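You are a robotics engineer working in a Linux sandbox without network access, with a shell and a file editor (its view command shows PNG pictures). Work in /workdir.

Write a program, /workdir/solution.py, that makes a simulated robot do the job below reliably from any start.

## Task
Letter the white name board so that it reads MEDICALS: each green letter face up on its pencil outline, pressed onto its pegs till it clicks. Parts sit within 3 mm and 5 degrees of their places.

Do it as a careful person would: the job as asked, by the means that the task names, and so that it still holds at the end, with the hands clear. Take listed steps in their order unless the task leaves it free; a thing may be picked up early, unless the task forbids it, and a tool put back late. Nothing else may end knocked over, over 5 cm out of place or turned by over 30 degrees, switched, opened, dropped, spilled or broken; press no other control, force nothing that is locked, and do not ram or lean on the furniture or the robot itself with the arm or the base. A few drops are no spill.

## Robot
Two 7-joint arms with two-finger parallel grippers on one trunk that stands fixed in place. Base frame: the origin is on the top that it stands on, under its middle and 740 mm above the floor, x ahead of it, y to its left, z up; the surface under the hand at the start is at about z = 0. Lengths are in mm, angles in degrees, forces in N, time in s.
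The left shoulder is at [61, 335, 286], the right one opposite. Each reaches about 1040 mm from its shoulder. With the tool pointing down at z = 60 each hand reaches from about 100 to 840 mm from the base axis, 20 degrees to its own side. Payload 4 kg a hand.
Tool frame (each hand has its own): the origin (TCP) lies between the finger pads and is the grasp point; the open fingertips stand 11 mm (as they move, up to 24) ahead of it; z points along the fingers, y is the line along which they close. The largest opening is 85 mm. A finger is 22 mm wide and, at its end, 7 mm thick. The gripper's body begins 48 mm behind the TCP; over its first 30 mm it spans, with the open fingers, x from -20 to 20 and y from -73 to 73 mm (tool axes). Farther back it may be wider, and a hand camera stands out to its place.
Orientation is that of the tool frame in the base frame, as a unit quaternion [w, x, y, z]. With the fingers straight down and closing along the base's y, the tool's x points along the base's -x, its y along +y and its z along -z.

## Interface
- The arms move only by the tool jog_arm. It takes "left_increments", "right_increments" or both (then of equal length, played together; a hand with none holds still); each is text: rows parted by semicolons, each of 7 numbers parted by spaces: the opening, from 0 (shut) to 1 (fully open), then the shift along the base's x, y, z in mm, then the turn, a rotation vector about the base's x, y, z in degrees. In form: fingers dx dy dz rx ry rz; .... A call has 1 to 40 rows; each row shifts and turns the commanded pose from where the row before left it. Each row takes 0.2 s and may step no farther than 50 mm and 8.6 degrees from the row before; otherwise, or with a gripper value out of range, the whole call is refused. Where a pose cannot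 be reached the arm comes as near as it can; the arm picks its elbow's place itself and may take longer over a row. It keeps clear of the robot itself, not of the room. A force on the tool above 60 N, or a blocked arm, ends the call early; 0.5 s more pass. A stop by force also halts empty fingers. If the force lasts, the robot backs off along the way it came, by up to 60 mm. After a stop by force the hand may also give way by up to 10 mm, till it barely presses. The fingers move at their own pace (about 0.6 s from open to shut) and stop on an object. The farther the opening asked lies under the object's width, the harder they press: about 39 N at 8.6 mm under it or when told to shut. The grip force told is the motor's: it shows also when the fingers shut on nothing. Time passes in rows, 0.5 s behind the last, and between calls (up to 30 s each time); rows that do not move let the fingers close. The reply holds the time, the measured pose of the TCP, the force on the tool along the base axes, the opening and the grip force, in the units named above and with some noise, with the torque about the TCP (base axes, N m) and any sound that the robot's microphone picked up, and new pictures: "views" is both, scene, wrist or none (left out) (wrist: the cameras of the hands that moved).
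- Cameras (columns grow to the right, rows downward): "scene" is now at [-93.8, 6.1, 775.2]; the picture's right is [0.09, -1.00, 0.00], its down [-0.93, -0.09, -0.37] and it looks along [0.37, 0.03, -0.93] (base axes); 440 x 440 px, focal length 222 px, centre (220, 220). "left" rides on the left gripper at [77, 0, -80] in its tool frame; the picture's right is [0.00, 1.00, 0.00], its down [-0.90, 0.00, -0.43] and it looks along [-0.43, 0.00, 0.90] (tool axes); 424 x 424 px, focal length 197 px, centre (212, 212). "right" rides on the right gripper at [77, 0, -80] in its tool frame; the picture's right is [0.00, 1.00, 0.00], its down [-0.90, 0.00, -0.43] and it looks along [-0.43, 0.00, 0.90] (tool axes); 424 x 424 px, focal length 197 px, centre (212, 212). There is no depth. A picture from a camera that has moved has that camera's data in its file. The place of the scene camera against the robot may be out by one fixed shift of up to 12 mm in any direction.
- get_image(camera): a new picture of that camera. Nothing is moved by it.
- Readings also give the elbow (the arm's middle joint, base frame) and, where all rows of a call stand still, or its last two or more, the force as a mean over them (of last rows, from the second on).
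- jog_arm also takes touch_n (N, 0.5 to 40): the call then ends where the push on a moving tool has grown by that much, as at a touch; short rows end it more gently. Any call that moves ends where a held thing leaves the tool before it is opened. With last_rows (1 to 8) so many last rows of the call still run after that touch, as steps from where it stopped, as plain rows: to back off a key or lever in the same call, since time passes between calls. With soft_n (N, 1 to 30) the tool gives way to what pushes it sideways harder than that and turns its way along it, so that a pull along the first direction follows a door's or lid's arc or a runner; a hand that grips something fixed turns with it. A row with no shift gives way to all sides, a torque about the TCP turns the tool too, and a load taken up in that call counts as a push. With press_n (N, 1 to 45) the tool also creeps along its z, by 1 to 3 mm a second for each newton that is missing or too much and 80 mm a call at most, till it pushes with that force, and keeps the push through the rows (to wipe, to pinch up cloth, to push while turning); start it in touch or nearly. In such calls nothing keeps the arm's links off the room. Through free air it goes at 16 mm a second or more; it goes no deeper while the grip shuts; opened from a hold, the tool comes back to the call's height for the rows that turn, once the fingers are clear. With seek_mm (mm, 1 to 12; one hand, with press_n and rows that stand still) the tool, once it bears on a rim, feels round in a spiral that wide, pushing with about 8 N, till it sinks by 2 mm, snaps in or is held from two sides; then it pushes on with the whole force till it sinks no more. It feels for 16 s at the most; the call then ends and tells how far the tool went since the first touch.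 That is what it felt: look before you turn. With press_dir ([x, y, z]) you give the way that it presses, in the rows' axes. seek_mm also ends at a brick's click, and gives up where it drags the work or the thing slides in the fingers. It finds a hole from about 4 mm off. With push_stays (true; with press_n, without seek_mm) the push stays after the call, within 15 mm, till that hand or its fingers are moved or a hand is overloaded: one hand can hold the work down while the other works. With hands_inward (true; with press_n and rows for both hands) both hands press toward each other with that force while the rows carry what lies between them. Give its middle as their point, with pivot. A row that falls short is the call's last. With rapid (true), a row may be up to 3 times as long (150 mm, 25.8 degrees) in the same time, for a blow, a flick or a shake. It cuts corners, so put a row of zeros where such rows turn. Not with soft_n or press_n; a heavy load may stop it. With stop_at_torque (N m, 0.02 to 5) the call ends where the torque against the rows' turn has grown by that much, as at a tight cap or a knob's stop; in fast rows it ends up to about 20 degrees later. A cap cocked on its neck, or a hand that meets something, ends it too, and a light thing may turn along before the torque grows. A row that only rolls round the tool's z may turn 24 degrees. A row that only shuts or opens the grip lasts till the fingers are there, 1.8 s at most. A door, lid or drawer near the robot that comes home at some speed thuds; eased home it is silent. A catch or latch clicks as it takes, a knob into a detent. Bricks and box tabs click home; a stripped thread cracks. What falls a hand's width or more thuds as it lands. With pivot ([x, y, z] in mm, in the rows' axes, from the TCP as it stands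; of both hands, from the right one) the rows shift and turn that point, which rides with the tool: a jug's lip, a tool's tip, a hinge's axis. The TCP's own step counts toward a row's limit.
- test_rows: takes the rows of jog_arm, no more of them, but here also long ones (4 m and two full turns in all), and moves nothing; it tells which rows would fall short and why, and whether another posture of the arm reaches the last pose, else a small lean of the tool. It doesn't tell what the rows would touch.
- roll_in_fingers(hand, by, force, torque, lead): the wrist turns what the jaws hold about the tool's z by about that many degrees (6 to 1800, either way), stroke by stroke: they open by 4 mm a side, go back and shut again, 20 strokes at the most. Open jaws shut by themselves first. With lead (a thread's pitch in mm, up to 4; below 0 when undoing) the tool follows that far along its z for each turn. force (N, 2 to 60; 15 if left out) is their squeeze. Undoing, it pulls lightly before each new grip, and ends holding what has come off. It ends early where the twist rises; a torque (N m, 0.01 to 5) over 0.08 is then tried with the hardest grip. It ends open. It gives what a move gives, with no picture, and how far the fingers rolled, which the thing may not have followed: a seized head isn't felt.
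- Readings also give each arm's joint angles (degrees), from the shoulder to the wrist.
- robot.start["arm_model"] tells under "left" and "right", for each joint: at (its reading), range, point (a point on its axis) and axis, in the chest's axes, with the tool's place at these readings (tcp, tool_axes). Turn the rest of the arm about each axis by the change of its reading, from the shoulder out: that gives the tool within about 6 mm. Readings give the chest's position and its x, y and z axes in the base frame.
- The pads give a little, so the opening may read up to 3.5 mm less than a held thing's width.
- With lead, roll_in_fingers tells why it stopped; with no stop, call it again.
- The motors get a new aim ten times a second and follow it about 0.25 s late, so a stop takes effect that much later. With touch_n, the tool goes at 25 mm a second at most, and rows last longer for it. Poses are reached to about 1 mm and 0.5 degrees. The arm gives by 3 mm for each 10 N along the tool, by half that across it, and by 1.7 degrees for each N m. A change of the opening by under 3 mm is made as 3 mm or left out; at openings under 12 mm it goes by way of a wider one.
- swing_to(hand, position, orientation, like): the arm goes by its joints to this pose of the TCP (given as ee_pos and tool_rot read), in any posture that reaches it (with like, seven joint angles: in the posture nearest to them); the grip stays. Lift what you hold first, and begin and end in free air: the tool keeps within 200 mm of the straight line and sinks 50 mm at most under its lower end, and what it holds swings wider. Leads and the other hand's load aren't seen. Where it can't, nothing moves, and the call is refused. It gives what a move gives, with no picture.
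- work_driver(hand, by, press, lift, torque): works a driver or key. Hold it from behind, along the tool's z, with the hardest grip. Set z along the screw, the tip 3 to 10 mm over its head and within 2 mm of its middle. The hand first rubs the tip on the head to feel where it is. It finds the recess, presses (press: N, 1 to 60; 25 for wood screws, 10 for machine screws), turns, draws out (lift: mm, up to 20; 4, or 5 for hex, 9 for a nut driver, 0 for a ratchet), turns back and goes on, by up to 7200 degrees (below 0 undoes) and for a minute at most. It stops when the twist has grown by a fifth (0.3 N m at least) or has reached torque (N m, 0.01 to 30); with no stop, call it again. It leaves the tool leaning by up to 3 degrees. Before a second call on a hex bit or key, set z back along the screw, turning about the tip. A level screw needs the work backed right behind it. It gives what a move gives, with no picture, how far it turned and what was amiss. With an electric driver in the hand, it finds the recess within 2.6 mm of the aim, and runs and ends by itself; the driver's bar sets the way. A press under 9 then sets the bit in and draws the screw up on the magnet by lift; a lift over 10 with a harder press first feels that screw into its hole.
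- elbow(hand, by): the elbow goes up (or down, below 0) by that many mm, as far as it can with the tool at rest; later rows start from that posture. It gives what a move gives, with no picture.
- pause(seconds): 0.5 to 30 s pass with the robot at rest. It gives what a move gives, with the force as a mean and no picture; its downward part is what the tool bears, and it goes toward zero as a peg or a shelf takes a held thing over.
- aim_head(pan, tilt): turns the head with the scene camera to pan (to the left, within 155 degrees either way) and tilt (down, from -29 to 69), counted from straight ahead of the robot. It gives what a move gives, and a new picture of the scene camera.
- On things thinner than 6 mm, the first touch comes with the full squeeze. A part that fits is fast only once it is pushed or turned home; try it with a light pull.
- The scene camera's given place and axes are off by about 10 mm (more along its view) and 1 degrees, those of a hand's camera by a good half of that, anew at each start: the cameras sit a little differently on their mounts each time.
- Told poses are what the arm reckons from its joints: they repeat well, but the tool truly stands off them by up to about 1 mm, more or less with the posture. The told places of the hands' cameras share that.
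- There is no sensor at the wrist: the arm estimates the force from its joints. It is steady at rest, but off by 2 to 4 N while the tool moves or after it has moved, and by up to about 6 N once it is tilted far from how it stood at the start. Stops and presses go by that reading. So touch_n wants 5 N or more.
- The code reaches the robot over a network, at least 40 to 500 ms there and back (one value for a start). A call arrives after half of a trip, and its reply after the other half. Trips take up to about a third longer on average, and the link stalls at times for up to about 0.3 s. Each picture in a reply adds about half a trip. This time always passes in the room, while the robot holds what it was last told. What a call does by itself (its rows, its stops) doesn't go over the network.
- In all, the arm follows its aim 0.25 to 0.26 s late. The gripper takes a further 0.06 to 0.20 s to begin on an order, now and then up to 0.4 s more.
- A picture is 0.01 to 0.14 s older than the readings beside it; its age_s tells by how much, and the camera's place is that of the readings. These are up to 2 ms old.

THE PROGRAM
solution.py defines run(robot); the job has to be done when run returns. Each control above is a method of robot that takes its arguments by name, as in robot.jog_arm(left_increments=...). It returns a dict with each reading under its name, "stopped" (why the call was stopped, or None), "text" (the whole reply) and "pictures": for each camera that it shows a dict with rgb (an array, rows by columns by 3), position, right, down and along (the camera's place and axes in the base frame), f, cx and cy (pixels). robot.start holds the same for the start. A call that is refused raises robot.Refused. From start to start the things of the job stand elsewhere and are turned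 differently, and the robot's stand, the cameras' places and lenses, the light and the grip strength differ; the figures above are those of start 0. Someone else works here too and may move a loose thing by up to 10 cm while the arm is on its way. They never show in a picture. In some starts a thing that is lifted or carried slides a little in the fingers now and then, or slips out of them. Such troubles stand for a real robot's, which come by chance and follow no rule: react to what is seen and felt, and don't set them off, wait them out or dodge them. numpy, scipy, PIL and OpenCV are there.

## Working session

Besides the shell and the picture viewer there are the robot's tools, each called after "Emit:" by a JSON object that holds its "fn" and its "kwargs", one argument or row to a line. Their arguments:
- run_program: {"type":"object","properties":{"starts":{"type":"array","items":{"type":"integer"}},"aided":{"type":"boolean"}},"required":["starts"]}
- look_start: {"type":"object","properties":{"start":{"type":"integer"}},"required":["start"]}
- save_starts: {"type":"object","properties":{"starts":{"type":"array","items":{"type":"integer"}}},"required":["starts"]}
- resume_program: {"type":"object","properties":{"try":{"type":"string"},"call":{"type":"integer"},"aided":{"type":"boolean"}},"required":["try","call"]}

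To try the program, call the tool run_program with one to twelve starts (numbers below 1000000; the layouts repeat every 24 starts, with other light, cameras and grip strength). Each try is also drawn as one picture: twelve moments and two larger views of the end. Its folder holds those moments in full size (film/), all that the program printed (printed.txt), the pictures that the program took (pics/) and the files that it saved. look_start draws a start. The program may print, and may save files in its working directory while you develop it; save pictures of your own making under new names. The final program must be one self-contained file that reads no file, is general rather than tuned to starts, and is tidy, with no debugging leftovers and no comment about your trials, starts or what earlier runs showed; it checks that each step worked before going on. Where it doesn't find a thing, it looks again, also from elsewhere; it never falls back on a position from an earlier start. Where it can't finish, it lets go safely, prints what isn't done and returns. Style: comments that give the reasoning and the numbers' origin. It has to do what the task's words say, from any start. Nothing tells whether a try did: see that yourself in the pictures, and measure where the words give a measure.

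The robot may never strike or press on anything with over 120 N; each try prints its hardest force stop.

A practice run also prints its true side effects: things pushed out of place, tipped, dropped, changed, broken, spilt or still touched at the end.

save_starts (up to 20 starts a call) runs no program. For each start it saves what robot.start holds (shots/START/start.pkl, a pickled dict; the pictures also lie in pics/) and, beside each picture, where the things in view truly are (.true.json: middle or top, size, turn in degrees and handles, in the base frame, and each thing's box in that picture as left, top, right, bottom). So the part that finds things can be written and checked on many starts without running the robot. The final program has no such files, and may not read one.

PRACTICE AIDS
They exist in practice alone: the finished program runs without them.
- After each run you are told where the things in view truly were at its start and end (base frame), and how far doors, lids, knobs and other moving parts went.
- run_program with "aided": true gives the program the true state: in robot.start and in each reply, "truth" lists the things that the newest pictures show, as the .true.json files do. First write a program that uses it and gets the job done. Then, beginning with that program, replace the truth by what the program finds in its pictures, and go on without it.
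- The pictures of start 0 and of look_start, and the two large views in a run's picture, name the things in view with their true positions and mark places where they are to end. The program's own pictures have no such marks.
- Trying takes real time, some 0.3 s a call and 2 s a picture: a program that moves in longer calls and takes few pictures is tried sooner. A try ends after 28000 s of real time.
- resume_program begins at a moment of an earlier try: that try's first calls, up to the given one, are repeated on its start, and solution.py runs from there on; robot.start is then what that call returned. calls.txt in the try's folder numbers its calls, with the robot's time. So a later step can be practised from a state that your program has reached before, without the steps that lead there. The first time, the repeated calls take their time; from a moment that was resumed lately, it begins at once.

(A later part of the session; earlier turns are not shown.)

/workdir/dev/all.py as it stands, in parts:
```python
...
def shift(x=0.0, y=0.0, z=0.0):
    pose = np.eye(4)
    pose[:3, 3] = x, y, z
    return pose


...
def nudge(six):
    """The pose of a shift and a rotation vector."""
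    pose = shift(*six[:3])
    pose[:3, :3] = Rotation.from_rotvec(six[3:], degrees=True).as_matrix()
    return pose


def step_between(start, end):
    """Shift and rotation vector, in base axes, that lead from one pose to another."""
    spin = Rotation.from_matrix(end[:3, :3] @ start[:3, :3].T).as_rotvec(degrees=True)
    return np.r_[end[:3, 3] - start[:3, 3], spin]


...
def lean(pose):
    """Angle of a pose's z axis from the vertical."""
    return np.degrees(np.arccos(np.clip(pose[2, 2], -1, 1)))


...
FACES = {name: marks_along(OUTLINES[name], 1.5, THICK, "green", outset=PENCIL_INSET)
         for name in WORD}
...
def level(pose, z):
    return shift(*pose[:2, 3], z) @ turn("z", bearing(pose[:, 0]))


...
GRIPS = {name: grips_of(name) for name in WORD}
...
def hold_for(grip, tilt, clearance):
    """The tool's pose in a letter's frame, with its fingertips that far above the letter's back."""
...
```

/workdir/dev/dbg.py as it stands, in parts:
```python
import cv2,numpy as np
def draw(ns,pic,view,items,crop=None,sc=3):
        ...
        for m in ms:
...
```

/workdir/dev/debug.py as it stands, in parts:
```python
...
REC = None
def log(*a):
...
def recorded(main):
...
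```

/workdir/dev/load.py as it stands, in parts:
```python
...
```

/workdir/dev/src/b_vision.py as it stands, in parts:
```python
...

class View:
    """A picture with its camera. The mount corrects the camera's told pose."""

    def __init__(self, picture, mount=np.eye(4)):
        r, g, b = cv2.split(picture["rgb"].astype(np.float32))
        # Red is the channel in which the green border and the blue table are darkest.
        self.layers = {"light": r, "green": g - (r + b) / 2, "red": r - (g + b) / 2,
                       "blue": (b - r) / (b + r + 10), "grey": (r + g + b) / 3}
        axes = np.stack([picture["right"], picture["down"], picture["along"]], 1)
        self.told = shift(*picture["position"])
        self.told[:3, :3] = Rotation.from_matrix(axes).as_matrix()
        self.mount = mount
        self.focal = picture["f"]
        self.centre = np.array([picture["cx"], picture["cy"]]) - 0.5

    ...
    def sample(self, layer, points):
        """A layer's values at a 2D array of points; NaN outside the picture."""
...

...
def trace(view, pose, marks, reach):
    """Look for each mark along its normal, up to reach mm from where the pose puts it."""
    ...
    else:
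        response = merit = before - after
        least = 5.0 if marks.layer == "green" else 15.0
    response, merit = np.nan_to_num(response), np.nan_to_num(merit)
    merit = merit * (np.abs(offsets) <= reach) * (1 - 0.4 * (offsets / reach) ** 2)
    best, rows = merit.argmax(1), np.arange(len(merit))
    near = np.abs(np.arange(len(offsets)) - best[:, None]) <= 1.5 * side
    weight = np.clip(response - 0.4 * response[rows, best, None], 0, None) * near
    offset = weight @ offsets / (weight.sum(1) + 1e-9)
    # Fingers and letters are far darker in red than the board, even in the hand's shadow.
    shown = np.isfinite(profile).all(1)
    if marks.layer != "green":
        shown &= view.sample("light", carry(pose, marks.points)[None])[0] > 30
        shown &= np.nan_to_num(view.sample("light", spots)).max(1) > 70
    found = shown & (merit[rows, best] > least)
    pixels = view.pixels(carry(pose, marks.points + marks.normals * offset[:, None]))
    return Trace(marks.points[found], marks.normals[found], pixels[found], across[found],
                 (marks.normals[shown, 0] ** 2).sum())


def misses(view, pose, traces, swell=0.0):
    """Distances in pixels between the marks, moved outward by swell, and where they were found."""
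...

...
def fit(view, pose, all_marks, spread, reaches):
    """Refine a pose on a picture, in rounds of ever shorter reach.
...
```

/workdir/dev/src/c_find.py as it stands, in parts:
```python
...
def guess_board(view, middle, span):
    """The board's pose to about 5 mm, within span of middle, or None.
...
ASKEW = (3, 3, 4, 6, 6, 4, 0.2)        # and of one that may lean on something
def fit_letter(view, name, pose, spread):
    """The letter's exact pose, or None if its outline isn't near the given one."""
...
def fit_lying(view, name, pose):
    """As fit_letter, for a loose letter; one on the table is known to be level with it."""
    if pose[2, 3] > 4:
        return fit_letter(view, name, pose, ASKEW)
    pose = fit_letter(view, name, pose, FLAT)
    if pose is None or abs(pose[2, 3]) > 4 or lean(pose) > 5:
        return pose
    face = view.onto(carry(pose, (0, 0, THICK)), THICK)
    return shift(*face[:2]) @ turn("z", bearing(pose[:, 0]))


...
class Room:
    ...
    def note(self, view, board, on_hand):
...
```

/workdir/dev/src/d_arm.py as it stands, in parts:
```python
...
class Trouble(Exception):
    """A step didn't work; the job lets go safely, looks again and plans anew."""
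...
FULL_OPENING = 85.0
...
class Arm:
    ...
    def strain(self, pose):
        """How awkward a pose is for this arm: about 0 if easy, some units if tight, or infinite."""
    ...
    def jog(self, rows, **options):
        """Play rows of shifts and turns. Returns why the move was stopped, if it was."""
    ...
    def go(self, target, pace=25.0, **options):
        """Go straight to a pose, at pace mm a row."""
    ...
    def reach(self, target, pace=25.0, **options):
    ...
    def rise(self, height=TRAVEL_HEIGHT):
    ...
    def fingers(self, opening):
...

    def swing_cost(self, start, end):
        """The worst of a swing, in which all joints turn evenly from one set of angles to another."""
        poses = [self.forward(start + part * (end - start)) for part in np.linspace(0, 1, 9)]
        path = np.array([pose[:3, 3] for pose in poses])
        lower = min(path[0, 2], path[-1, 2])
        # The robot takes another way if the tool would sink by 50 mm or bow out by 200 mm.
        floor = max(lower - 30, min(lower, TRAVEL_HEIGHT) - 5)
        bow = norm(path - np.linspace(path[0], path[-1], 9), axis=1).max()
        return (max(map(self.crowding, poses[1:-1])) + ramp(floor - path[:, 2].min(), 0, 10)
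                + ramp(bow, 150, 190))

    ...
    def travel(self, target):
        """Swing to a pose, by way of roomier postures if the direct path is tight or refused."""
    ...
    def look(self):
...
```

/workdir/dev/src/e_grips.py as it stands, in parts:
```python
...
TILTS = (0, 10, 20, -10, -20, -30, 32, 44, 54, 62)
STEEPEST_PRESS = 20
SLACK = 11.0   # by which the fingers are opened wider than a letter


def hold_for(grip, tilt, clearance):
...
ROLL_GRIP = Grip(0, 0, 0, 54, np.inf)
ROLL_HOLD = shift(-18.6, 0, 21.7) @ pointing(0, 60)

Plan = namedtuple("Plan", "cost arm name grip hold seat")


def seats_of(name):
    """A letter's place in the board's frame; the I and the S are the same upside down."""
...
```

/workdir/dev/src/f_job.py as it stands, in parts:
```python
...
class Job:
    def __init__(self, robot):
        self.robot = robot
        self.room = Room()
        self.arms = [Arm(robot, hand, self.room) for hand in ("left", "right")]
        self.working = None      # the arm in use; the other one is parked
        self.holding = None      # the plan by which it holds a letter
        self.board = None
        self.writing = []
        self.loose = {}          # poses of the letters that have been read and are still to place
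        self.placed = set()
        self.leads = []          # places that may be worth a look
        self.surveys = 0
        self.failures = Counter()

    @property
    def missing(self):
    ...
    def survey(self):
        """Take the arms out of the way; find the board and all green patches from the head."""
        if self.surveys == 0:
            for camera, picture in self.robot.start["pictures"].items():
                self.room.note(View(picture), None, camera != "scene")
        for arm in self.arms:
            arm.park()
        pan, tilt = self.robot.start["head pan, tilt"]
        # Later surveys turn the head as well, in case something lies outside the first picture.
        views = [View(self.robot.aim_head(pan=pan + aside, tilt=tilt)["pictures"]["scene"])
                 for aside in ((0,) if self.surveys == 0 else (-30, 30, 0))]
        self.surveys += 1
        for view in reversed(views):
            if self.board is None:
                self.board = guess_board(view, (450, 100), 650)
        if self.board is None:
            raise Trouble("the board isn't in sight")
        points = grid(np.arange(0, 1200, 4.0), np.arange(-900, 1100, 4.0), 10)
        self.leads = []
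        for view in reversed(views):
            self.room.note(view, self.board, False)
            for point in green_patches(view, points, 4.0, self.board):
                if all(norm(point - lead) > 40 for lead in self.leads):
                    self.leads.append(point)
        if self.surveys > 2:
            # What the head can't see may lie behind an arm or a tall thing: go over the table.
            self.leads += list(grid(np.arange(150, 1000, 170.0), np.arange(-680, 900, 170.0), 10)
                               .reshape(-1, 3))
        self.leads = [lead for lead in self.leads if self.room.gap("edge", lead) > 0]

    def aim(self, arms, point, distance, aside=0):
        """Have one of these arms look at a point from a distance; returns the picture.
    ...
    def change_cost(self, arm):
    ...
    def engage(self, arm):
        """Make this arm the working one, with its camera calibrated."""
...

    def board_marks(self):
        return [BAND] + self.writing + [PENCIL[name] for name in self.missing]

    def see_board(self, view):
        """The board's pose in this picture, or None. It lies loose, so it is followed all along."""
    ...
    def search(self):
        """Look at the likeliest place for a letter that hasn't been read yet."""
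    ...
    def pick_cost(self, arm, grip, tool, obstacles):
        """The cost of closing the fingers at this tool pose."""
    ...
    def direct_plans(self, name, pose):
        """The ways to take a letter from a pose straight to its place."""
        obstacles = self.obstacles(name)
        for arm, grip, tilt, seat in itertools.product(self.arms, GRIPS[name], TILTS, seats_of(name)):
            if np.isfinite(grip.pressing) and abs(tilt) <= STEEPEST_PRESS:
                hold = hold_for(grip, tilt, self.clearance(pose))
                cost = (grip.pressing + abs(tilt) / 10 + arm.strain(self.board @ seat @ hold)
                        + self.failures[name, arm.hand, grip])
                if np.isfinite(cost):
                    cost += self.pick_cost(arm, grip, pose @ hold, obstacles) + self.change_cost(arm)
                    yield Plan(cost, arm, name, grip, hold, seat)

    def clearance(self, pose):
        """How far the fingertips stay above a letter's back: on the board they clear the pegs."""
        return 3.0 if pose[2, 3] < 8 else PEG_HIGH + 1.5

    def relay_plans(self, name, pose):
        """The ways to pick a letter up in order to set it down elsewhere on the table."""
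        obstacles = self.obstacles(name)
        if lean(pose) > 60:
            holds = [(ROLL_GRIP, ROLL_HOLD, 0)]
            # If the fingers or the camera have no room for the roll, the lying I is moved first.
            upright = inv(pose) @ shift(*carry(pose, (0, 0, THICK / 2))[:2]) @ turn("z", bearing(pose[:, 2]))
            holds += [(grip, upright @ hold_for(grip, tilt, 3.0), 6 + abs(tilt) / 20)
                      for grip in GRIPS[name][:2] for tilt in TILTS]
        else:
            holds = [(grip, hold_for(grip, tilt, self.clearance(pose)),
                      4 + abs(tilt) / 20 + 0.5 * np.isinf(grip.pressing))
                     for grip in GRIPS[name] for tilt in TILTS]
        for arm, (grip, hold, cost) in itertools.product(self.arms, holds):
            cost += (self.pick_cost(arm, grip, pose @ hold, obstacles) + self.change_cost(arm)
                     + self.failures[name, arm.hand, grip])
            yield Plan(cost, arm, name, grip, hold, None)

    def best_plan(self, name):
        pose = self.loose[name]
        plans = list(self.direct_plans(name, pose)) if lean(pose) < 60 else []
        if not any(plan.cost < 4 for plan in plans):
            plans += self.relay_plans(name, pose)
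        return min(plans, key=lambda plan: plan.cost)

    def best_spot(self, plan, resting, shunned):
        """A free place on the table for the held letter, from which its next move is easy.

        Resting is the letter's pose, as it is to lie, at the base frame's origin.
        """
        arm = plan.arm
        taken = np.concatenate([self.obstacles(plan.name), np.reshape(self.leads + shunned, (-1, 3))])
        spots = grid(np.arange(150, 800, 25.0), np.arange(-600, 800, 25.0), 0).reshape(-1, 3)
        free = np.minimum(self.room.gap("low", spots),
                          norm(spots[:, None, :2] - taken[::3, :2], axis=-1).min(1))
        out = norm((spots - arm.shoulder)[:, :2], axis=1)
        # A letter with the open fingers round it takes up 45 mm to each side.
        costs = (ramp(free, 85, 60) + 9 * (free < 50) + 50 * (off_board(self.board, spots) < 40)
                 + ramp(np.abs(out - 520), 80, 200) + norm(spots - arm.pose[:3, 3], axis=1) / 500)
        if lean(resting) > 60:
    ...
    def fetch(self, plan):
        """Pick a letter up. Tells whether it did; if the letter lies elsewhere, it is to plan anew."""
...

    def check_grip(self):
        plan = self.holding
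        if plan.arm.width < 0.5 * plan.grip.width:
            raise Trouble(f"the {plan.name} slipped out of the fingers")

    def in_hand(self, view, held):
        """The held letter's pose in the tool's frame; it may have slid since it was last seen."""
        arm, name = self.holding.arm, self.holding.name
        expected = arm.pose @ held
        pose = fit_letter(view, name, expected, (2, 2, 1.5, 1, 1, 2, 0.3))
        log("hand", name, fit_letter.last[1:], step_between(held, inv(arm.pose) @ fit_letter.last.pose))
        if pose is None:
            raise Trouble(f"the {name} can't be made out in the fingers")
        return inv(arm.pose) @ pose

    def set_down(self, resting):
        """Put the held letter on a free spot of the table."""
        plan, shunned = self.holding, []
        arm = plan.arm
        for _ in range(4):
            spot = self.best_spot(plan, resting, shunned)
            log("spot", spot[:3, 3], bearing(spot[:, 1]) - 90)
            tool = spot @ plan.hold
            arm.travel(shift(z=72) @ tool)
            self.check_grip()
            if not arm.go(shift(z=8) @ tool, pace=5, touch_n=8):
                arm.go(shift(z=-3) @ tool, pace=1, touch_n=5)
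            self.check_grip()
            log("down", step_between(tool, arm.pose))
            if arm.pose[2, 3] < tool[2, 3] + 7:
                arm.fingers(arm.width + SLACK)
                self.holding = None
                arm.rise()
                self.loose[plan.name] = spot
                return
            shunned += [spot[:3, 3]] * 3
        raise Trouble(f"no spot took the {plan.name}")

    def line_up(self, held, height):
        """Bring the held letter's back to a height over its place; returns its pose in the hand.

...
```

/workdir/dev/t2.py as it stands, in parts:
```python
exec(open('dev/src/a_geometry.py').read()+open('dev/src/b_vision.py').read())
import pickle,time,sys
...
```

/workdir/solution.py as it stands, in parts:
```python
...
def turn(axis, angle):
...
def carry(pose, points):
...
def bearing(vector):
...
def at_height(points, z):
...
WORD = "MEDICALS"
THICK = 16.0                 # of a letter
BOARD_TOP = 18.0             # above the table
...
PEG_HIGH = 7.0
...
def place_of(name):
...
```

```bash
cd /workdir; python3 - <<'EOF'
s=open('dev/src/b_vision.py').read()
old='''    offset = weight @ offsets / (weight.sum(1) + 1e-9)
'''
new='''    offset = weight @ offsets / (weight.sum(1) + 1e-9)
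    if marks.layer == "green" and SHARP:
        # The cameras blur colour twice as much as brightness, so a step in brightness that lies
        # within a pixel tells better where the edge is. Light mixes before the gamma of 2.2.
        bright = np.nan_to_num(view.sample("luma", spots)) ** GAMMA
        step = np.abs(bright[:, side + 2:2 - side] - bright[:, side - 2:-2 - side])
        step *= np.abs(offsets - offset[:, None]) < WIN * pixel
        top = step.max(1)
        weight = np.clip(step - 0.5 * top[:, None], 0, None)
        clear = top > CON * bright[rows, best + side]
        offset = np.where(clear, weight @ offsets / (weight.sum(1) + 1e-9), offset)
'''
assert old in s
s=s.replace(old,new).replace('''"grey": (r + g + b) / 3}''','''"grey": (r + g + b) / 3,
                       "luma": 0.3 * r + 0.59 * g + 0.11 * b}''')
s=s.replace("class View:","SHARP, GAMMA, WIN, CON = 1, 2.2, 1.5, 0.3\nclass View:")
open('dev/src/b_vision.py','w').write(s)
EOF
cat > dev/t8.py <<'EOF'
exec(open('dev/load.py').read())
C=pickle.load(open('runs/007_start0/calls.pkl','rb'))
S=[(r,)+s for r in ('008_start0','008_start11') for s in pickle.load(open(f'runs/{r}/faces.pkl','rb'))]
mount=nudge(np.array([-2.16,6.42,6.81,0.51,0.36,0.1]))
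def pose_at(i,h='right'):
    while not (isinstance(C[i][2],dict) and h+'_ee_pos' in C[i][2]): i-=1
    r=C[i][2]; p=shift(*r[h+'_ee_pos']); p[:3,:3]=Rotation.from_quat(np.roll(r[h+'_tool_rot'],-1)).as_matrix(); return p
def sw(v,f,name):
    t=trace(v,f.pose,FACES[name],2); e0=misses(v,f.pose,[t]); e1=misses(v,f.pose,[t],1.0); d=-e0/(e1-e0); return f.share,np.median(d),np.std(d)
for SHARP,GAMMA,WIN,CON in ((0,1,1,1),(1,2.2,1.5,.3),(1,1,1.5,.14),(1,2.2,2,.3),(1,2.2,1.5,.15)):
  print(SHARP,GAMMA,WIN,CON)
  for ii,name,grip,tilt in (((19,21,37),'M',GRIPS['M'][3],0),((49,51,53,55,57,59),'C',GRIPS['C'][1],0),((88,90,92,94,96,98),'A',GRIPS['A'][1],-10)):
    L=[]
    for i in ii:
        pic=C[i][2]['pictures']['right']; v=View(pic,mount)
        exp=pose_at(i)@inv(hold_for(grip,tilt,3.0))
        f=fit(v,exp,[FACES[name]],(2,2,1.5,1,1,2,.3),(5,3,2,2))
        L.append(np.r_[step_between(np.eye(4),inv(exp)@f.pose),sw(v,f,name)])
    print('  ',name,np.mean(L,0),np.std(L,0)[:6])
  for name in 'MEDCALS':
    L=[]
    for r,n,pose,hand,mt,pic in S:
        if n!=name: continue
        v=View(pic,mt); f=fit(v,level(pose,0),[FACES[name]],(3,3,3,1,1,4,.3),(5,3,2,2))
        if f.share>.6: L.append(np.r_[f.pose[2,3],lean(f.pose),sw(v,f,name)])
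    print('     ',name,np.mean(L,0),np.std(L,0)[:1])
EOF
python3 dev/t8.py
```

```text
0 1 1 1
   M [ 0.74 -0.4  -0.16  0.    0.24  0.59  0.89  0.01  0.18] [0.06 0.25 0.16 0.24 0.03 0.05]
   C [ 0.21 -0.52 -0.1   0.42  0.38 -0.25  0.94  0.06  0.22] [0.21 0.12 0.27 0.08 0.06 0.05]
   A [ 2.02 -0.84 -1.38  0.16  0.15 -0.37  0.95  0.26  0.26] [0.2  0.24 0.2  0.21 0.19 0.26]
      M [-0.05  0.38  0.95  0.26  0.18] [0.35]
      E [-0.87  0.52  1.    0.4   0.13] [0.5]
      D [-0.56  0.25  1.    0.31  0.12] [0.38]
      C [-0.15  0.22  1.    0.26  0.1 ] [0.29]
      A [-0.43  0.28  0.99  0.31  0.14] [0.24]
      L [-0.19  0.61  1.    0.3   0.11] [0.5]
      S [-0.34  0.32  1.    0.3   0.12] [0.46]
1 2.2 1.5 0.3
   M [ 0.7  -0.25  0.04  0.28  0.4   0.67  0.81  0.11  0.23] [0.06 0.18 0.12 0.01 0.07 0.01]
   C [ 0.82 -0.59 -0.24  0.06 -0.73 -0.33  0.89  0.13  0.26] [0.28 0.12 0.31 0.04 0.22 0.09]
   A [ 1.58 -0.92 -0.64 -0.1  -0.37 -0.76  0.96  0.11  0.18] [0.14 0.23 0.17 0.05 0.05 0.04]
      M [0.33 0.27 0.96 0.07 0.13] [0.21]
      E [-0.2   0.35  1.    0.18  0.12] [0.23]
      D [0.07 0.28 1.   0.12 0.12] [0.3]
      C [0.48 0.32 1.   0.08 0.12] [0.27]
      A [0.33 0.36 0.99 0.11 0.13] [0.27]
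      L [0.11 0.64 1.   0.15 0.11] [0.34]
      S [0.57 0.38 1.   0.06 0.14] [0.33]
1 1 1.5 0.14
   M [ 0.72 -0.21 -0.19  0.25  0.36  0.69  0.85  0.13  0.21] [0.05 0.2  0.16 0.08 0.07 0.02]
   C [ 0.61 -0.58 -0.23  0.2  -0.23 -0.27  0.88  0.13  0.27] [0.3  0.12 0.38 0.06 0.16 0.13]
   A [ 1.83 -0.89 -1.02  0.01 -0.08 -0.6   0.96  0.25  0.19] [0.12 0.24 0.17 0.08 0.07 0.09]
      M [-0.01  0.34  0.96  0.23  0.14] [0.24]
      E [-0.6   0.47  1.    0.34  0.13] [0.35]
      D [-0.34  0.29  1.    0.26  0.12] [0.34]
      C [0.13 0.26 1.   0.2  0.12] [0.28]
      A [-0.22  0.37  0.99  0.27  0.13] [0.26]
      L [-0.15  0.56  1.    0.27  0.11] [0.39]
      S [0.04 0.34 1.   0.21 0.13] [0.34]
1 2.2 2 0.3
   M [ 0.68 -0.24  0.08  0.35  0.49  0.68  0.8   0.12  0.25] [0.06 0.19 0.11 0.02 0.07 0.01]
   C [ 0.9  -0.6  -0.29  0.02 -0.82 -0.31  0.87  0.14  0.28] [0.22 0.12 0.25 0.1  0.18 0.16]
   A [ 1.53 -0.9  -0.54 -0.06 -0.47 -0.73  0.95  0.1   0.2 ] [0.12 0.23 0.14 0.05 0.05 0.03]
      M [0.31 0.28 0.96 0.08 0.14] [0.21]
      E [-0.18  0.35  1.    0.18  0.12] [0.23]
      D [0.07 0.27 1.   0.12 0.12] [0.29]
      C [0.49 0.32 1.   0.08 0.12] [0.27]
      A [0.32 0.39 0.99 0.12 0.13] [0.27]
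      L [0.13 0.64 1.   0.15 0.12] [0.35]
      S [0.57 0.38 0.99 0.06 0.15] [0.32]
1 2.2 1.5 0.15
   M [ 0.68 -0.23 -0.    0.41  0.5   0.67  0.81  0.13  0.24] [0.06 0.22 0.1  0.04 0.1  0.03]
   C [ 0.84 -0.59 -0.25  0.02 -0.65 -0.37  0.88  0.13  0.28] [0.26 0.12 0.31 0.08 0.19 0.08]
   A [ 1.56 -0.92 -0.63 -0.08 -0.36 -0.75  0.96  0.11  0.19] [0.12 0.23 0.15 0.04 0.04 0.03]
      M [0.32 0.28 0.96 0.08 0.14] [0.22]
      E [-0.16  0.35  1.    0.18  0.13] [0.23]
      D [0.1  0.31 1.   0.12 0.13] [0.32]
      C [0.51 0.35 1.   0.09 0.13] [0.28]
      A [0.32 0.41 0.99 0.12 0.15] [0.32]
      L [0.11 0.66 1.   0.16 0.13] [0.37]
      S [0.59 0.39 0.99 0.06 0.15] [0.36]
```

```bash
cd /workdir; python3 - <<'EOF'
s=open('dev/src/c_find.py').read()
s=s.replace("if pose is None or abs(pose[2, 3]) > 4 or lean(pose) > 5:","if pose is None or pose[2, 3] > 4 or lean(pose) > 5:")
open('dev/src/c_find.py','w').write(s)

s=open('dev/src/e_grips.py').read()
s=s.replace('''Plan = namedtuple("Plan", "cost arm name grip hold seat")
''','''LYING = shift(-THICK / 2, 0, 6.5) @ turn("y", 90)   # the I on its side

# Seat is the letter's place on the board, or None if it is to be set down, in the resting pose.
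Plan = namedtuple("Plan", "cost arm name grip hold seat resting")
''')
open('dev/src/e_grips.py','w').write(s)

s=open('dev/src/f_job.py').read()
s=s.replace("yield Plan(cost, arm, name, grip, hold, seat)","yield Plan(cost, arm, name, grip, hold, seat, np.eye(4))")
s=s.replace('''        return 3.0 if pose[2, 3] < 8 else PEG_HIGH + 1.5
''','''        return 3.0 if pose[2, 3] < 8 else np.clip(BOARD_TOP + PEG_HIGH + 1.5 - pose[2, 3], 3, 8.5)
''')
a=s.index('        if lean(pose) > 60:\n            holds = [(ROLL_GRIP'); b=s.index('    def best_plan(self, name):')
s=s[:a]+'''        if lean(pose) > 60:
            holds = [(ROLL_GRIP, ROLL_HOLD, np.eye(4), 0)]
            # If the fingers or the camera have no room for the roll, the lying I is moved first.
            holds += [(grip, inv(LYING) @ hold_for(grip, tilt, 3.0), LYING, 6 + abs(tilt) / 20)
                      for grip in GRIPS[name][:2] for tilt in TILTS]
        else:
            holds = [(grip, hold_for(grip, tilt, self.clearance(pose)), np.eye(4),
                      4 + abs(tilt) / 20 + 0.5 * np.isinf(grip.pressing))
                     for grip in GRIPS[name] for tilt in TILTS]
        for arm, (grip, hold, resting, cost) in itertools.product(self.arms, holds):
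            cost += (self.pick_cost(arm, grip, pose @ hold, obstacles) + self.change_cost(arm)
                     + self.failures[name, arm.hand, grip])
            yield Plan(cost, arm, name, grip, hold, None, resting)

'''+s[b:]
s=s.replace('''    def best_spot(self, plan, resting, shunned):
        """A free place on the table for the held letter, from which its next move is easy.

        Resting is the letter's pose, as it is to lie, at the base frame's origin.
        """
        arm = plan.arm
''','''    def best_spot(self, plan, shunned):
        """A free place on the table for the held letter, from which its next move is easy."""
        arm, resting = plan.arm, plan.resting
''')
a=s.index('    def check_grip(self):')
s=s[:a]+'''    def check_grip(self):
        plan = self.holding
        if plan.arm.width < 0.5 * plan.grip.width:
            raise Trouble(f"the {plan.name} slipped out of the fingers")

    def measure_hold(self, view):
        """Find the held letter in a picture, as it may have slid. Tells whether it was found."""
        plan = self.holding
        tool, held = plan.arm.pose, inv(plan.hold)
        spread = (2, 2, 1.5, 1, 1, 2, 0.3)
        found = fit(view, tool @ held, [FACES[plan.name]], spread, (5, 3, 2, 2))
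        if found.share < 0.75:
            # Between flat pads it can slide along the tool's x and z, and turn about its y.
            starts = [tool @ shift(x, 0, z + 15) @ turn("y", angle) @ shift(z=-15) @ held
                      for x, z, angle in itertools.product((0, -6, 6, -12, 12), (0, 5, 10),
                                                           (0, -12, 12, -25, 25))]
            found = max((fit(view, start, [FACES[plan.name]], ASKEW, (5, 3, 2)) for start in starts),
                        key=lambda found: found.share)
        log("hand", plan.name, round(found.share, 2), step_between(held, inv(tool) @ found.pose))
        if found.share > 0.65:
            self.holding = plan._replace(hold=inv(found.pose) @ tool)
        return found.share > 0.65

    def let_go(self, slack):
        arm = self.holding.arm
        arm.fingers(arm.width + slack)
        self.holding = None
        arm.rise()

    def set_down(self):
        """Put the held letter on a free spot of the table."""
        arm, name, shunned = self.holding.arm, self.holding.name, []
        for _ in range(4):
            spot = self.best_spot(self.holding, shunned)
            log("spot", spot[:3, 3], bearing(spot[:, 1]) - 90)
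            arm.travel(shift(z=72) @ spot @ self.holding.hold)
            self.check_grip()
            if lean(spot) < 60:
                self.measure_hold(arm.look())
            tool = spot @ self.holding.hold
            arm.go(shift(z=50) @ tool)
            if not arm.go(shift(z=8) @ tool, pace=5, touch_n=8):
                arm.go(shift(z=-3) @ tool, pace=1, touch_n=5)
            self.check_grip()
            log("down", step_between(tool, arm.pose))
            if arm.pose[2, 3] < tool[2, 3] + 7:
                self.let_go(SLACK)
                self.loose[name] = spot
                return
            shunned += [spot[:3, 3]] * 3
        raise Trouble(f"no spot took the {name}")

    def line_up(self):
        """Bring the held letter just over its pegs; returns the tool's pose with the letter home.

        Letter and board are measured in the same picture, so the arm's own errors drop out.
        """
        arm, name = self.holding.arm, self.holding.name
        for _ in range(6):
            self.check_grip()
            view = arm.look()
            board = self.see_board(view)
            if board is None and arm.pose[2, 3] < 200:
                arm.rise(250)
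                continue
            if board is None:
                self.lose_board()
            if not self.measure_hold(view):
                raise Trouble(f"the {name} can't be made out in the fingers")
            home = board @ self.holding.seat @ self.holding.hold
            ready = shift(z=PEG_HIGH + 3) @ home
            miss = step_between(arm.pose, ready)
            log("miss", name, miss)
            if not np.isfinite(arm.strain(home)):
                raise Trouble(f"the {name} can't be brought to its place in this grip")
            if norm(miss[:2]) > 15 or norm(miss[3:]) > 15:
                arm.travel(shift(z=54) @ home)
                continue
            if norm(miss[:2]) > 4 or norm(miss[3:]) > 4:
                arm.reach(shift(z=PEG_HIGH + THICK + 5) @ home)
            arm.reach(ready, pace=5, touch_n=8)
            if norm(miss[:3]) < 2.5 and norm(miss[3:]) < 2:
                return home
        raise Trouble(f"the {name} doesn't come to rest over its pegs")

    def seat(self):
        """Lower the held letter onto its pegs, press it home and let go."""
        arm, name, seat = self.holding.arm, self.holding.name, self.holding.seat
        arm.travel(shift(z=54) @ self.board @ seat @ self.holding.hold)
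        arm.clicked = False
        for _ in range(3):
            home = self.line_up()
            home = shift(*EXTRA.pop(name, (0, 0))) @ home
            arm.go(shift(z=PEG_HIGH + 3) @ home)
            arm.go(shift(z=-2) @ home, pace=1, touch_n=6)
            log("touch", name, step_between(home, arm.pose), arm.push)
            # On its pegs it sinks to 1 mm above home by itself; on their tips it stays 7 mm up.
            if arm.pose[2, 3] > home[2, 3] + 3:
                arm.jog(np.zeros((2, 6)), press_n=10, press_dir=[0, 0, -1], seek_mm=4)
                log("seek", name, step_between(home, arm.pose), arm.push, arm.reply["text"].split("\\n")[0])
            self.check_grip()
            if arm.pose[2, 3] < home[2, 3] + 3:
                break
            arm.go(shift(z=6) @ arm.pose)
        else:
            raise Trouble(f"the {name} doesn't go onto its pegs")
        arm.press()
        debug_seated(self, arm, name, seat)
        # 3 mm to each side keep a finger clear of the next letter.
        self.let_go(6)
        self.verify(arm, name, arm.clicked)

    def verify(self, arm, name, pressed):
        """Look at a letter's place. It is done if it lies there and has been pressed home."""
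        view = arm.look()
        self.see_board(view)
        place = self.board @ place_of(name)
        pose = fit_letter(view, name, place, ASKEW)
        log("verify", name, pressed, fit_letter.last.share, step_between(place, fit_letter.last.pose))
        if pose is None:
            self.leads.append(place[:3, 3])
        elif pressed and self.on_pegs(name, pose):
            self.placed.add(name)
        else:
            self.loose[name] = pose

    def on_pegs(self, name, pose):
        """Whether a letter lies at its place, to within what a picture tells."""
        misses = [step_between(self.board @ seat, pose) for seat in seats_of(name)]
        return any(norm(miss[:2]) < 2.5 and abs(miss[2]) < 3 and norm(miss[3:]) < 5 for miss in misses)

    def press_on_face(self, name):
        """Press a letter that is on its pegs with the fingertips: a weak grip slips before the click."""
        # At this opening the fingertips land on the middles of its outer strokes.
        options = [(arm.strain(tool) + grip.pressing + abs(tilt) / 5 + self.change_cost(arm), arm, tool)
                   for arm, grip, tilt in itertools.product(self.arms, GRIPS[name], TILTS[:5])
                   for tool in [self.board @ place_of(name)
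                                @ hold_for(grip._replace(width=PRESS_OPENING), tilt, THICK)]]
        cost, arm, tool = min(options, key=lambda option: option[0])
        del self.loose[name]
        if not np.isfinite(cost):
            raise Trouble(f"no hand gets to the {name}")
        hold = inv(self.board) @ tool
        self.engage(arm)
        arm.travel(shift(z=45) @ tool)
        arm.fingers(PRESS_OPENING)
        tool = self.see_board(arm.look())
        if tool is None:
            self.lose_board()
        tool = tool @ hold
        arm.clicked = False
        arm.reach(shift(z=8) @ tool, pace=5, touch_n=8)
        arm.go(shift(z=-3) @ tool, pace=1, touch_n=6)
        log("face touch", name, step_between(tool, arm.pose), arm.push)
        hardest = arm.press()
        arm.rise()
        arm.fingers(FULL_OPENING)
        # A letter that takes more than any push fit needs, and is silent, was home already.
        self.verify(arm, name, arm.clicked or hardest > 35)

    def recover(self):
        """After a trouble with a letter in the hand: set it down, or look where it has fallen."""
        plan = self.holding
        arm = plan.arm
        arm.fingers(0)
        if arm.width > 0.5 * plan.grip.width:
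            self.set_down()
            return
        self.holding = None
        below = at_height(arm.pose[:2, 3], 10)
        self.leads.append(below)
        self.note(self.aim([arm], below, 280))

    def inspect(self):
        """Look once more at all letters, half of the word at a time."""
        for half in (WORD[:4], WORD[4:]):
            middle = np.mean([carry(self.board @ place_of(name), (0, 0, THICK)) for name in half], 0)
            view = self.aim(self.arms, middle, 230)
            self.see_board(view)
            for name in half:
                pose = fit_letter(view, name, self.board @ place_of(name), ASKEW)
                log("inspect", name, round(fit_letter.last.share, 2), step_between(self.board @ place_of(name), fit_letter.last.pose))
                if pose is None or not self.on_pegs(name, pose):
                    self.placed.remove(name)
                    self.leads.append(carry(self.board @ place_of(name), (0, 0, THICK)))
        self.done = not self.missing

    def step(self):
        """Do the next thing that needs doing."""
        if self.holding:
            return self.recover()
        if self.board is None:
            return self.survey()
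        if not self.missing:
            return self.inspect()
        for name, pose in self.loose.items():
            if self.on_pegs(name, pose):
                return self.press_on_face(name)
        plans = [plan for plan in map(self.best_plan, self.loose) if np.isfinite(plan.cost)]
        plan = min(plans, key=lambda plan: plan.cost, default=None)
        unread = len(self.missing) > len(self.loose)
        if plan is None or (unread and self.leads and plan.cost > 4):
            return self.search()
        if not plan.arm.calibrated:
            return self.engage(plan.arm)
        log("PLAN", plan.name, plan.arm.hand, round(plan.cost, 2), plan.grip, plan.seat is not None, "tilt", round(90 - lean(plan.hold @ turn("y", 90))))
        self.engage(plan.arm)
        if self.fetch(plan):
            return self.set_down() if plan.seat is None else self.seat()

    def finish(self):
        """Leave nothing in the fingers, and take the hands away."""
        for action in [self.recover] * 2 + [arm.park for arm in self.arms]:
            try:
                if self.holding or action != self.recover:
                    action()
            except (Trouble, self.robot.Refused) as trouble:
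                print("At the end:", trouble)


def run(robot):
    job = Job(robot)
    # Without troubles the job takes about 20 steps.
    for _ in range(120):
        if job.done:
            break
        try:
            job.step()
        except (Trouble, robot.Refused) as trouble:
            print("Trouble:", trouble)
    job.finish()
    print("The board reads MEDICALS." if job.done else f"Not done: {' '.join(job.missing)}")
'''
s=s.replace('''        self.failures = Counter()
''','''        self.failures = Counter()
        self.done = False
''')
s=s.replace('''                self.board = None
                raise Trouble("the hand camera doesn't find the board")
''','''                self.lose_board()
''')
s=s.replace('''    def board_marks(self):''','''    def lose_board(self):
        """Have the board found anew, first from the head and then from each hand."""
        self.lost = True
        for arm in self.arms:
            arm.calibrated = False
        raise Trouble("the hand camera doesn't find the board")

    def board_marks(self):''')
s=s.replace('''        self.board = None
        self.writing''','''        self.board = None
        self.lost = True         # the board has to be searched for
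        self.writing''')
s=s.replace('''        for view in reversed(views):
            if self.board is None:
                self.board = guess_board(view, (450, 100), 650)
        if self.board is None:
            raise Trouble("the board isn't in sight")
''','''        for view in reversed(views):
            guess = guess_board(view, (450, 100), 650) if self.lost else None
            if guess is not None:
                self.board, self.lost = guess, False
        if self.lost:
            raise Trouble("the board isn't in sight")
''')
s=s.replace('''        if self.board is None:
            return self.survey()''','''        if self.lost:
            return self.survey()''')
open('dev/src/f_job.py','w').write(s)

s=open('dev/src/d_arm.py').read()
s=s.replace('''    def swing_cost(self''','''    def press(self):
        """Push down till the click, then take the push off. Returns the force that it came to.

        A step adds about 5 N. Push fits take 30 N at most, and the last millimetre of the way; if
        the tool sinks farther, the letter slides in the fingers.
        """
        floor = self.pose[2, 3] - 2.5
        for _ in range(12):
            if self.clicked or self.push > 40 or self.pose[2, 3] < floor:
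                break
            self.jog([(0, 0, -1, 0, 0, 0)] * 2 + [np.zeros(6)] * 2)
            log("   press", round(self.pose[2, 3] - floor - 2.5, 1), self.reply[self.hand + "_contact_force"], self.clicked)
        hardest = self.push
        self.go(self.pose, pace=5)
        return hardest

    def swing_cost(self''')
open('dev/src/d_arm.py','w').write(s)
s=open('dev/src/e_grips.py').read()
s=s.replace('''SLACK = 11.0   # by which the fingers are opened wider than a letter
''','''SLACK = 11.0   # by which the fingers are opened wider than a letter
PRESS_OPENING = 35.0
''')
open('dev/src/e_grips.py','w').write(s)
EOF
cat > dev/x3.py <<'EOF'
EXTRA = {}
SEATED = []
def debug_seated(job, arm, name, seat):
    pic = REC.get_image(camera=arm.hand)['pictures'][arm.hand]; view = View(pic, arm.mount)
    board = job.see_board(view)
    if board is None: return
    f = fit(view, arm.pose @ inv(job.holding.hold), [FACES[name]], (2, 2, 1.5, 1, 1, 2, 0.3), (5, 3, 2, 2))
    log('SEATED', name, arm.clicked, round(f.share, 2), step_between(np.eye(4), inv(board @ seat) @ f.pose), 'force', arm.reply[arm.hand + '_finger_force'])
    SEATED.append((name, arm.clicked, pic, arm.mount, board @ seat, arm.pose @ inv(job.holding.hold)))
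    pickle.dump(SEATED, open('seated.pkl', 'wb'))
run = recorded(run)
EOF
cat > dev/x4.py <<'EOF'
EXTRA.update({'C': (2.5, 0), 'L': (1.5, -1.5), 'E': (0, 1.6)})
_verify = Job.verify
AGAIN = set('AMI')
def verify(self, arm, name, pressed):
    if name in AGAIN: AGAIN.remove(name); pressed = False
    _verify(self, arm, name, pressed)
Job.verify = verify
EOF
cat dev/src/*.py dev/debug.py dev/x3.py dev/x4.py > solution.py; python3 -c "import solution"
```

```text
(no output)
```

Emit:
{"fn": "run_program", "kwargs": {
  "starts": [0],
  "aided": true
}}

```text
start 0: the program ran to its end; ended at 548 s after 361 calls; force stops 0; side effects: letter i is still touched; pressed on blue bench with the arm or base; picture: runs/009_start0/film.png
truly, at the start (base frame, mm): name board middle [206.0, -38.0, 13.0], turned -83.0 degrees; letter m middle [402.0, -133.0, 8.0], turned 145.0 degrees; letter e middle [546.0, -142.0, 8.0], turned -65.0 degrees; letter d middle [331.0, 397.0, 8.0], turned 163.0 degrees; letter i middle [349.0, -5.0, 7.0], turned 163.0 degrees; letter c middle [357.0, -275.0, 8.0], turned 60.0 degrees; letter a middle [453.0, -248.0, 8.0], turned -30.0 degrees; letter l middle [424.0, 125.0, 8.0], turned 94.0 degrees; letter s middle [509.0, 89.0, 8.0], turned -1.0 degrees; cross screwdriver middle [348.0, -405.0, 15.0], turned -180.0 degrees; steel parts dish middle [640.0, -20.0, 21.0], turned 90.0 degrees; spring clamp middle [670.0, 181.0, 12.0], turned -110.0 degrees; name slat middle [468.0, -540.0, 6.0], turned -90.0 degrees; hours slat middle [406.0, -550.0, 6.0], turned -90.0 degrees; insulating tape middle [660.0, -190.0, 10.0], turned 90.0 degrees; door sign board middle [293.0, -590.0, 12.0], turned -90.0 degrees
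truly, at the end (base frame, mm): name board middle [205.0, -36.0, 13.0], turned -84.0 degrees; letter m middle [166.0, 130.0, 26.0], turned -84.0 degrees; letter e middle [546.0, -142.0, 8.0], turned -65.0 degrees; letter d middle [331.0, 397.0, 8.0], turned 163.0 degrees; letter i middle [412.0, -330.0, 453.0], turned -28.0 degrees; letter c middle [188.0, -62.0, 26.0], turned -83.0 degrees; letter a middle [193.0, -115.0, 26.0], turned -84.0 degrees; letter l middle [424.0, 125.0, 8.0], turned 94.0 degrees; letter s middle [509.0, 89.0, 8.0], turned -1.0 degrees
ked (forearm on something outside); the commanded pose is now the measured one'}
Trouble: the right arm was stopped on its way
   #352 jog_arm {'hardest press of base, trunk or arm so far': '94 N', 'stops so far': 113}
[352 t527] spot [500.  50.   0.] 80.0
   #353 swing_to {'stopped': 'stopped (right hand): the arm was blocked (forearm on something outside); the commanded pose is now the measured one', 'hardest press of base, trunk or arm so far': '94 N', 'stops so far': 114, 'stopped (right hand)': 'the arm was blocked (forearm on something outside); the commanded pose is now the measured one'}
Trouble: the right arm was stopped on its way
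   #354 jog_arm {'hardest press of base, trunk or arm so far': '94 N', 'stops so far': 114}
[354 t530] spot [500.  50.   0.] 80.0
   #355 swing_to {'stopped': 'stopped (right hand): the arm was blocked (forearm on something outside); the commanded pose is now the measured one', 'hardest press of base, trunk or arm so far': '94 N', 'stops so far': 115, 'stopped (right hand)': 'the arm was blocked (forearm on something outside); the commanded pose is now the measured one'}
Trouble: the right arm was stopped on its way
   #356 jog_arm {'hardest press of base, trunk or arm so far': '94 N', 'stops so far': 115}
[356 t532] spot [500.  50.   0.] 80.0
   #357 swing_to {'stopped': 'stopped (right hand): the arm was blocked (forearm on something outside); the commanded pose is now the measured one', 'hardest press of base, trunk or arm so far': '94 N', 'stops so far': 116, 'stopped (right hand)': 'the arm was blocked (forearm on something outside); the commanded pose is now the measured one'}
At the end: the right arm was stopped on its way
   #358 jog_arm {'hardest press of base, trunk or arm so far': '94 N', 'stops so far': 116}
[358 t535] spot [500.  50.   0.] 80.0
   #359 swing_to {'stopped': 'stopped (right hand): the arm was blocked (forearm on something outside); the commanded pose is now the measured one', 'hardest press of base, trunk or arm so far': '94 N', 'stops so far': 117, 'stopped (right hand)': 'the arm was blocked (forearm on something outside); the commanded pose is now the measured one'}
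At the end: the right arm was stopped on its way
[359 t536] via right 53.62 0.21 0.3 [  0. -24.   0.  20.   0.   4.   0.]
   #360 swing_to {'hardest press of base, trunk or arm so far': '94 N', 'stops so far': 117}
   #361 swing_to {'hardest press of base, trunk or arm so far': '94 N', 'stops so far': 117}
Not done: E D I L S
```

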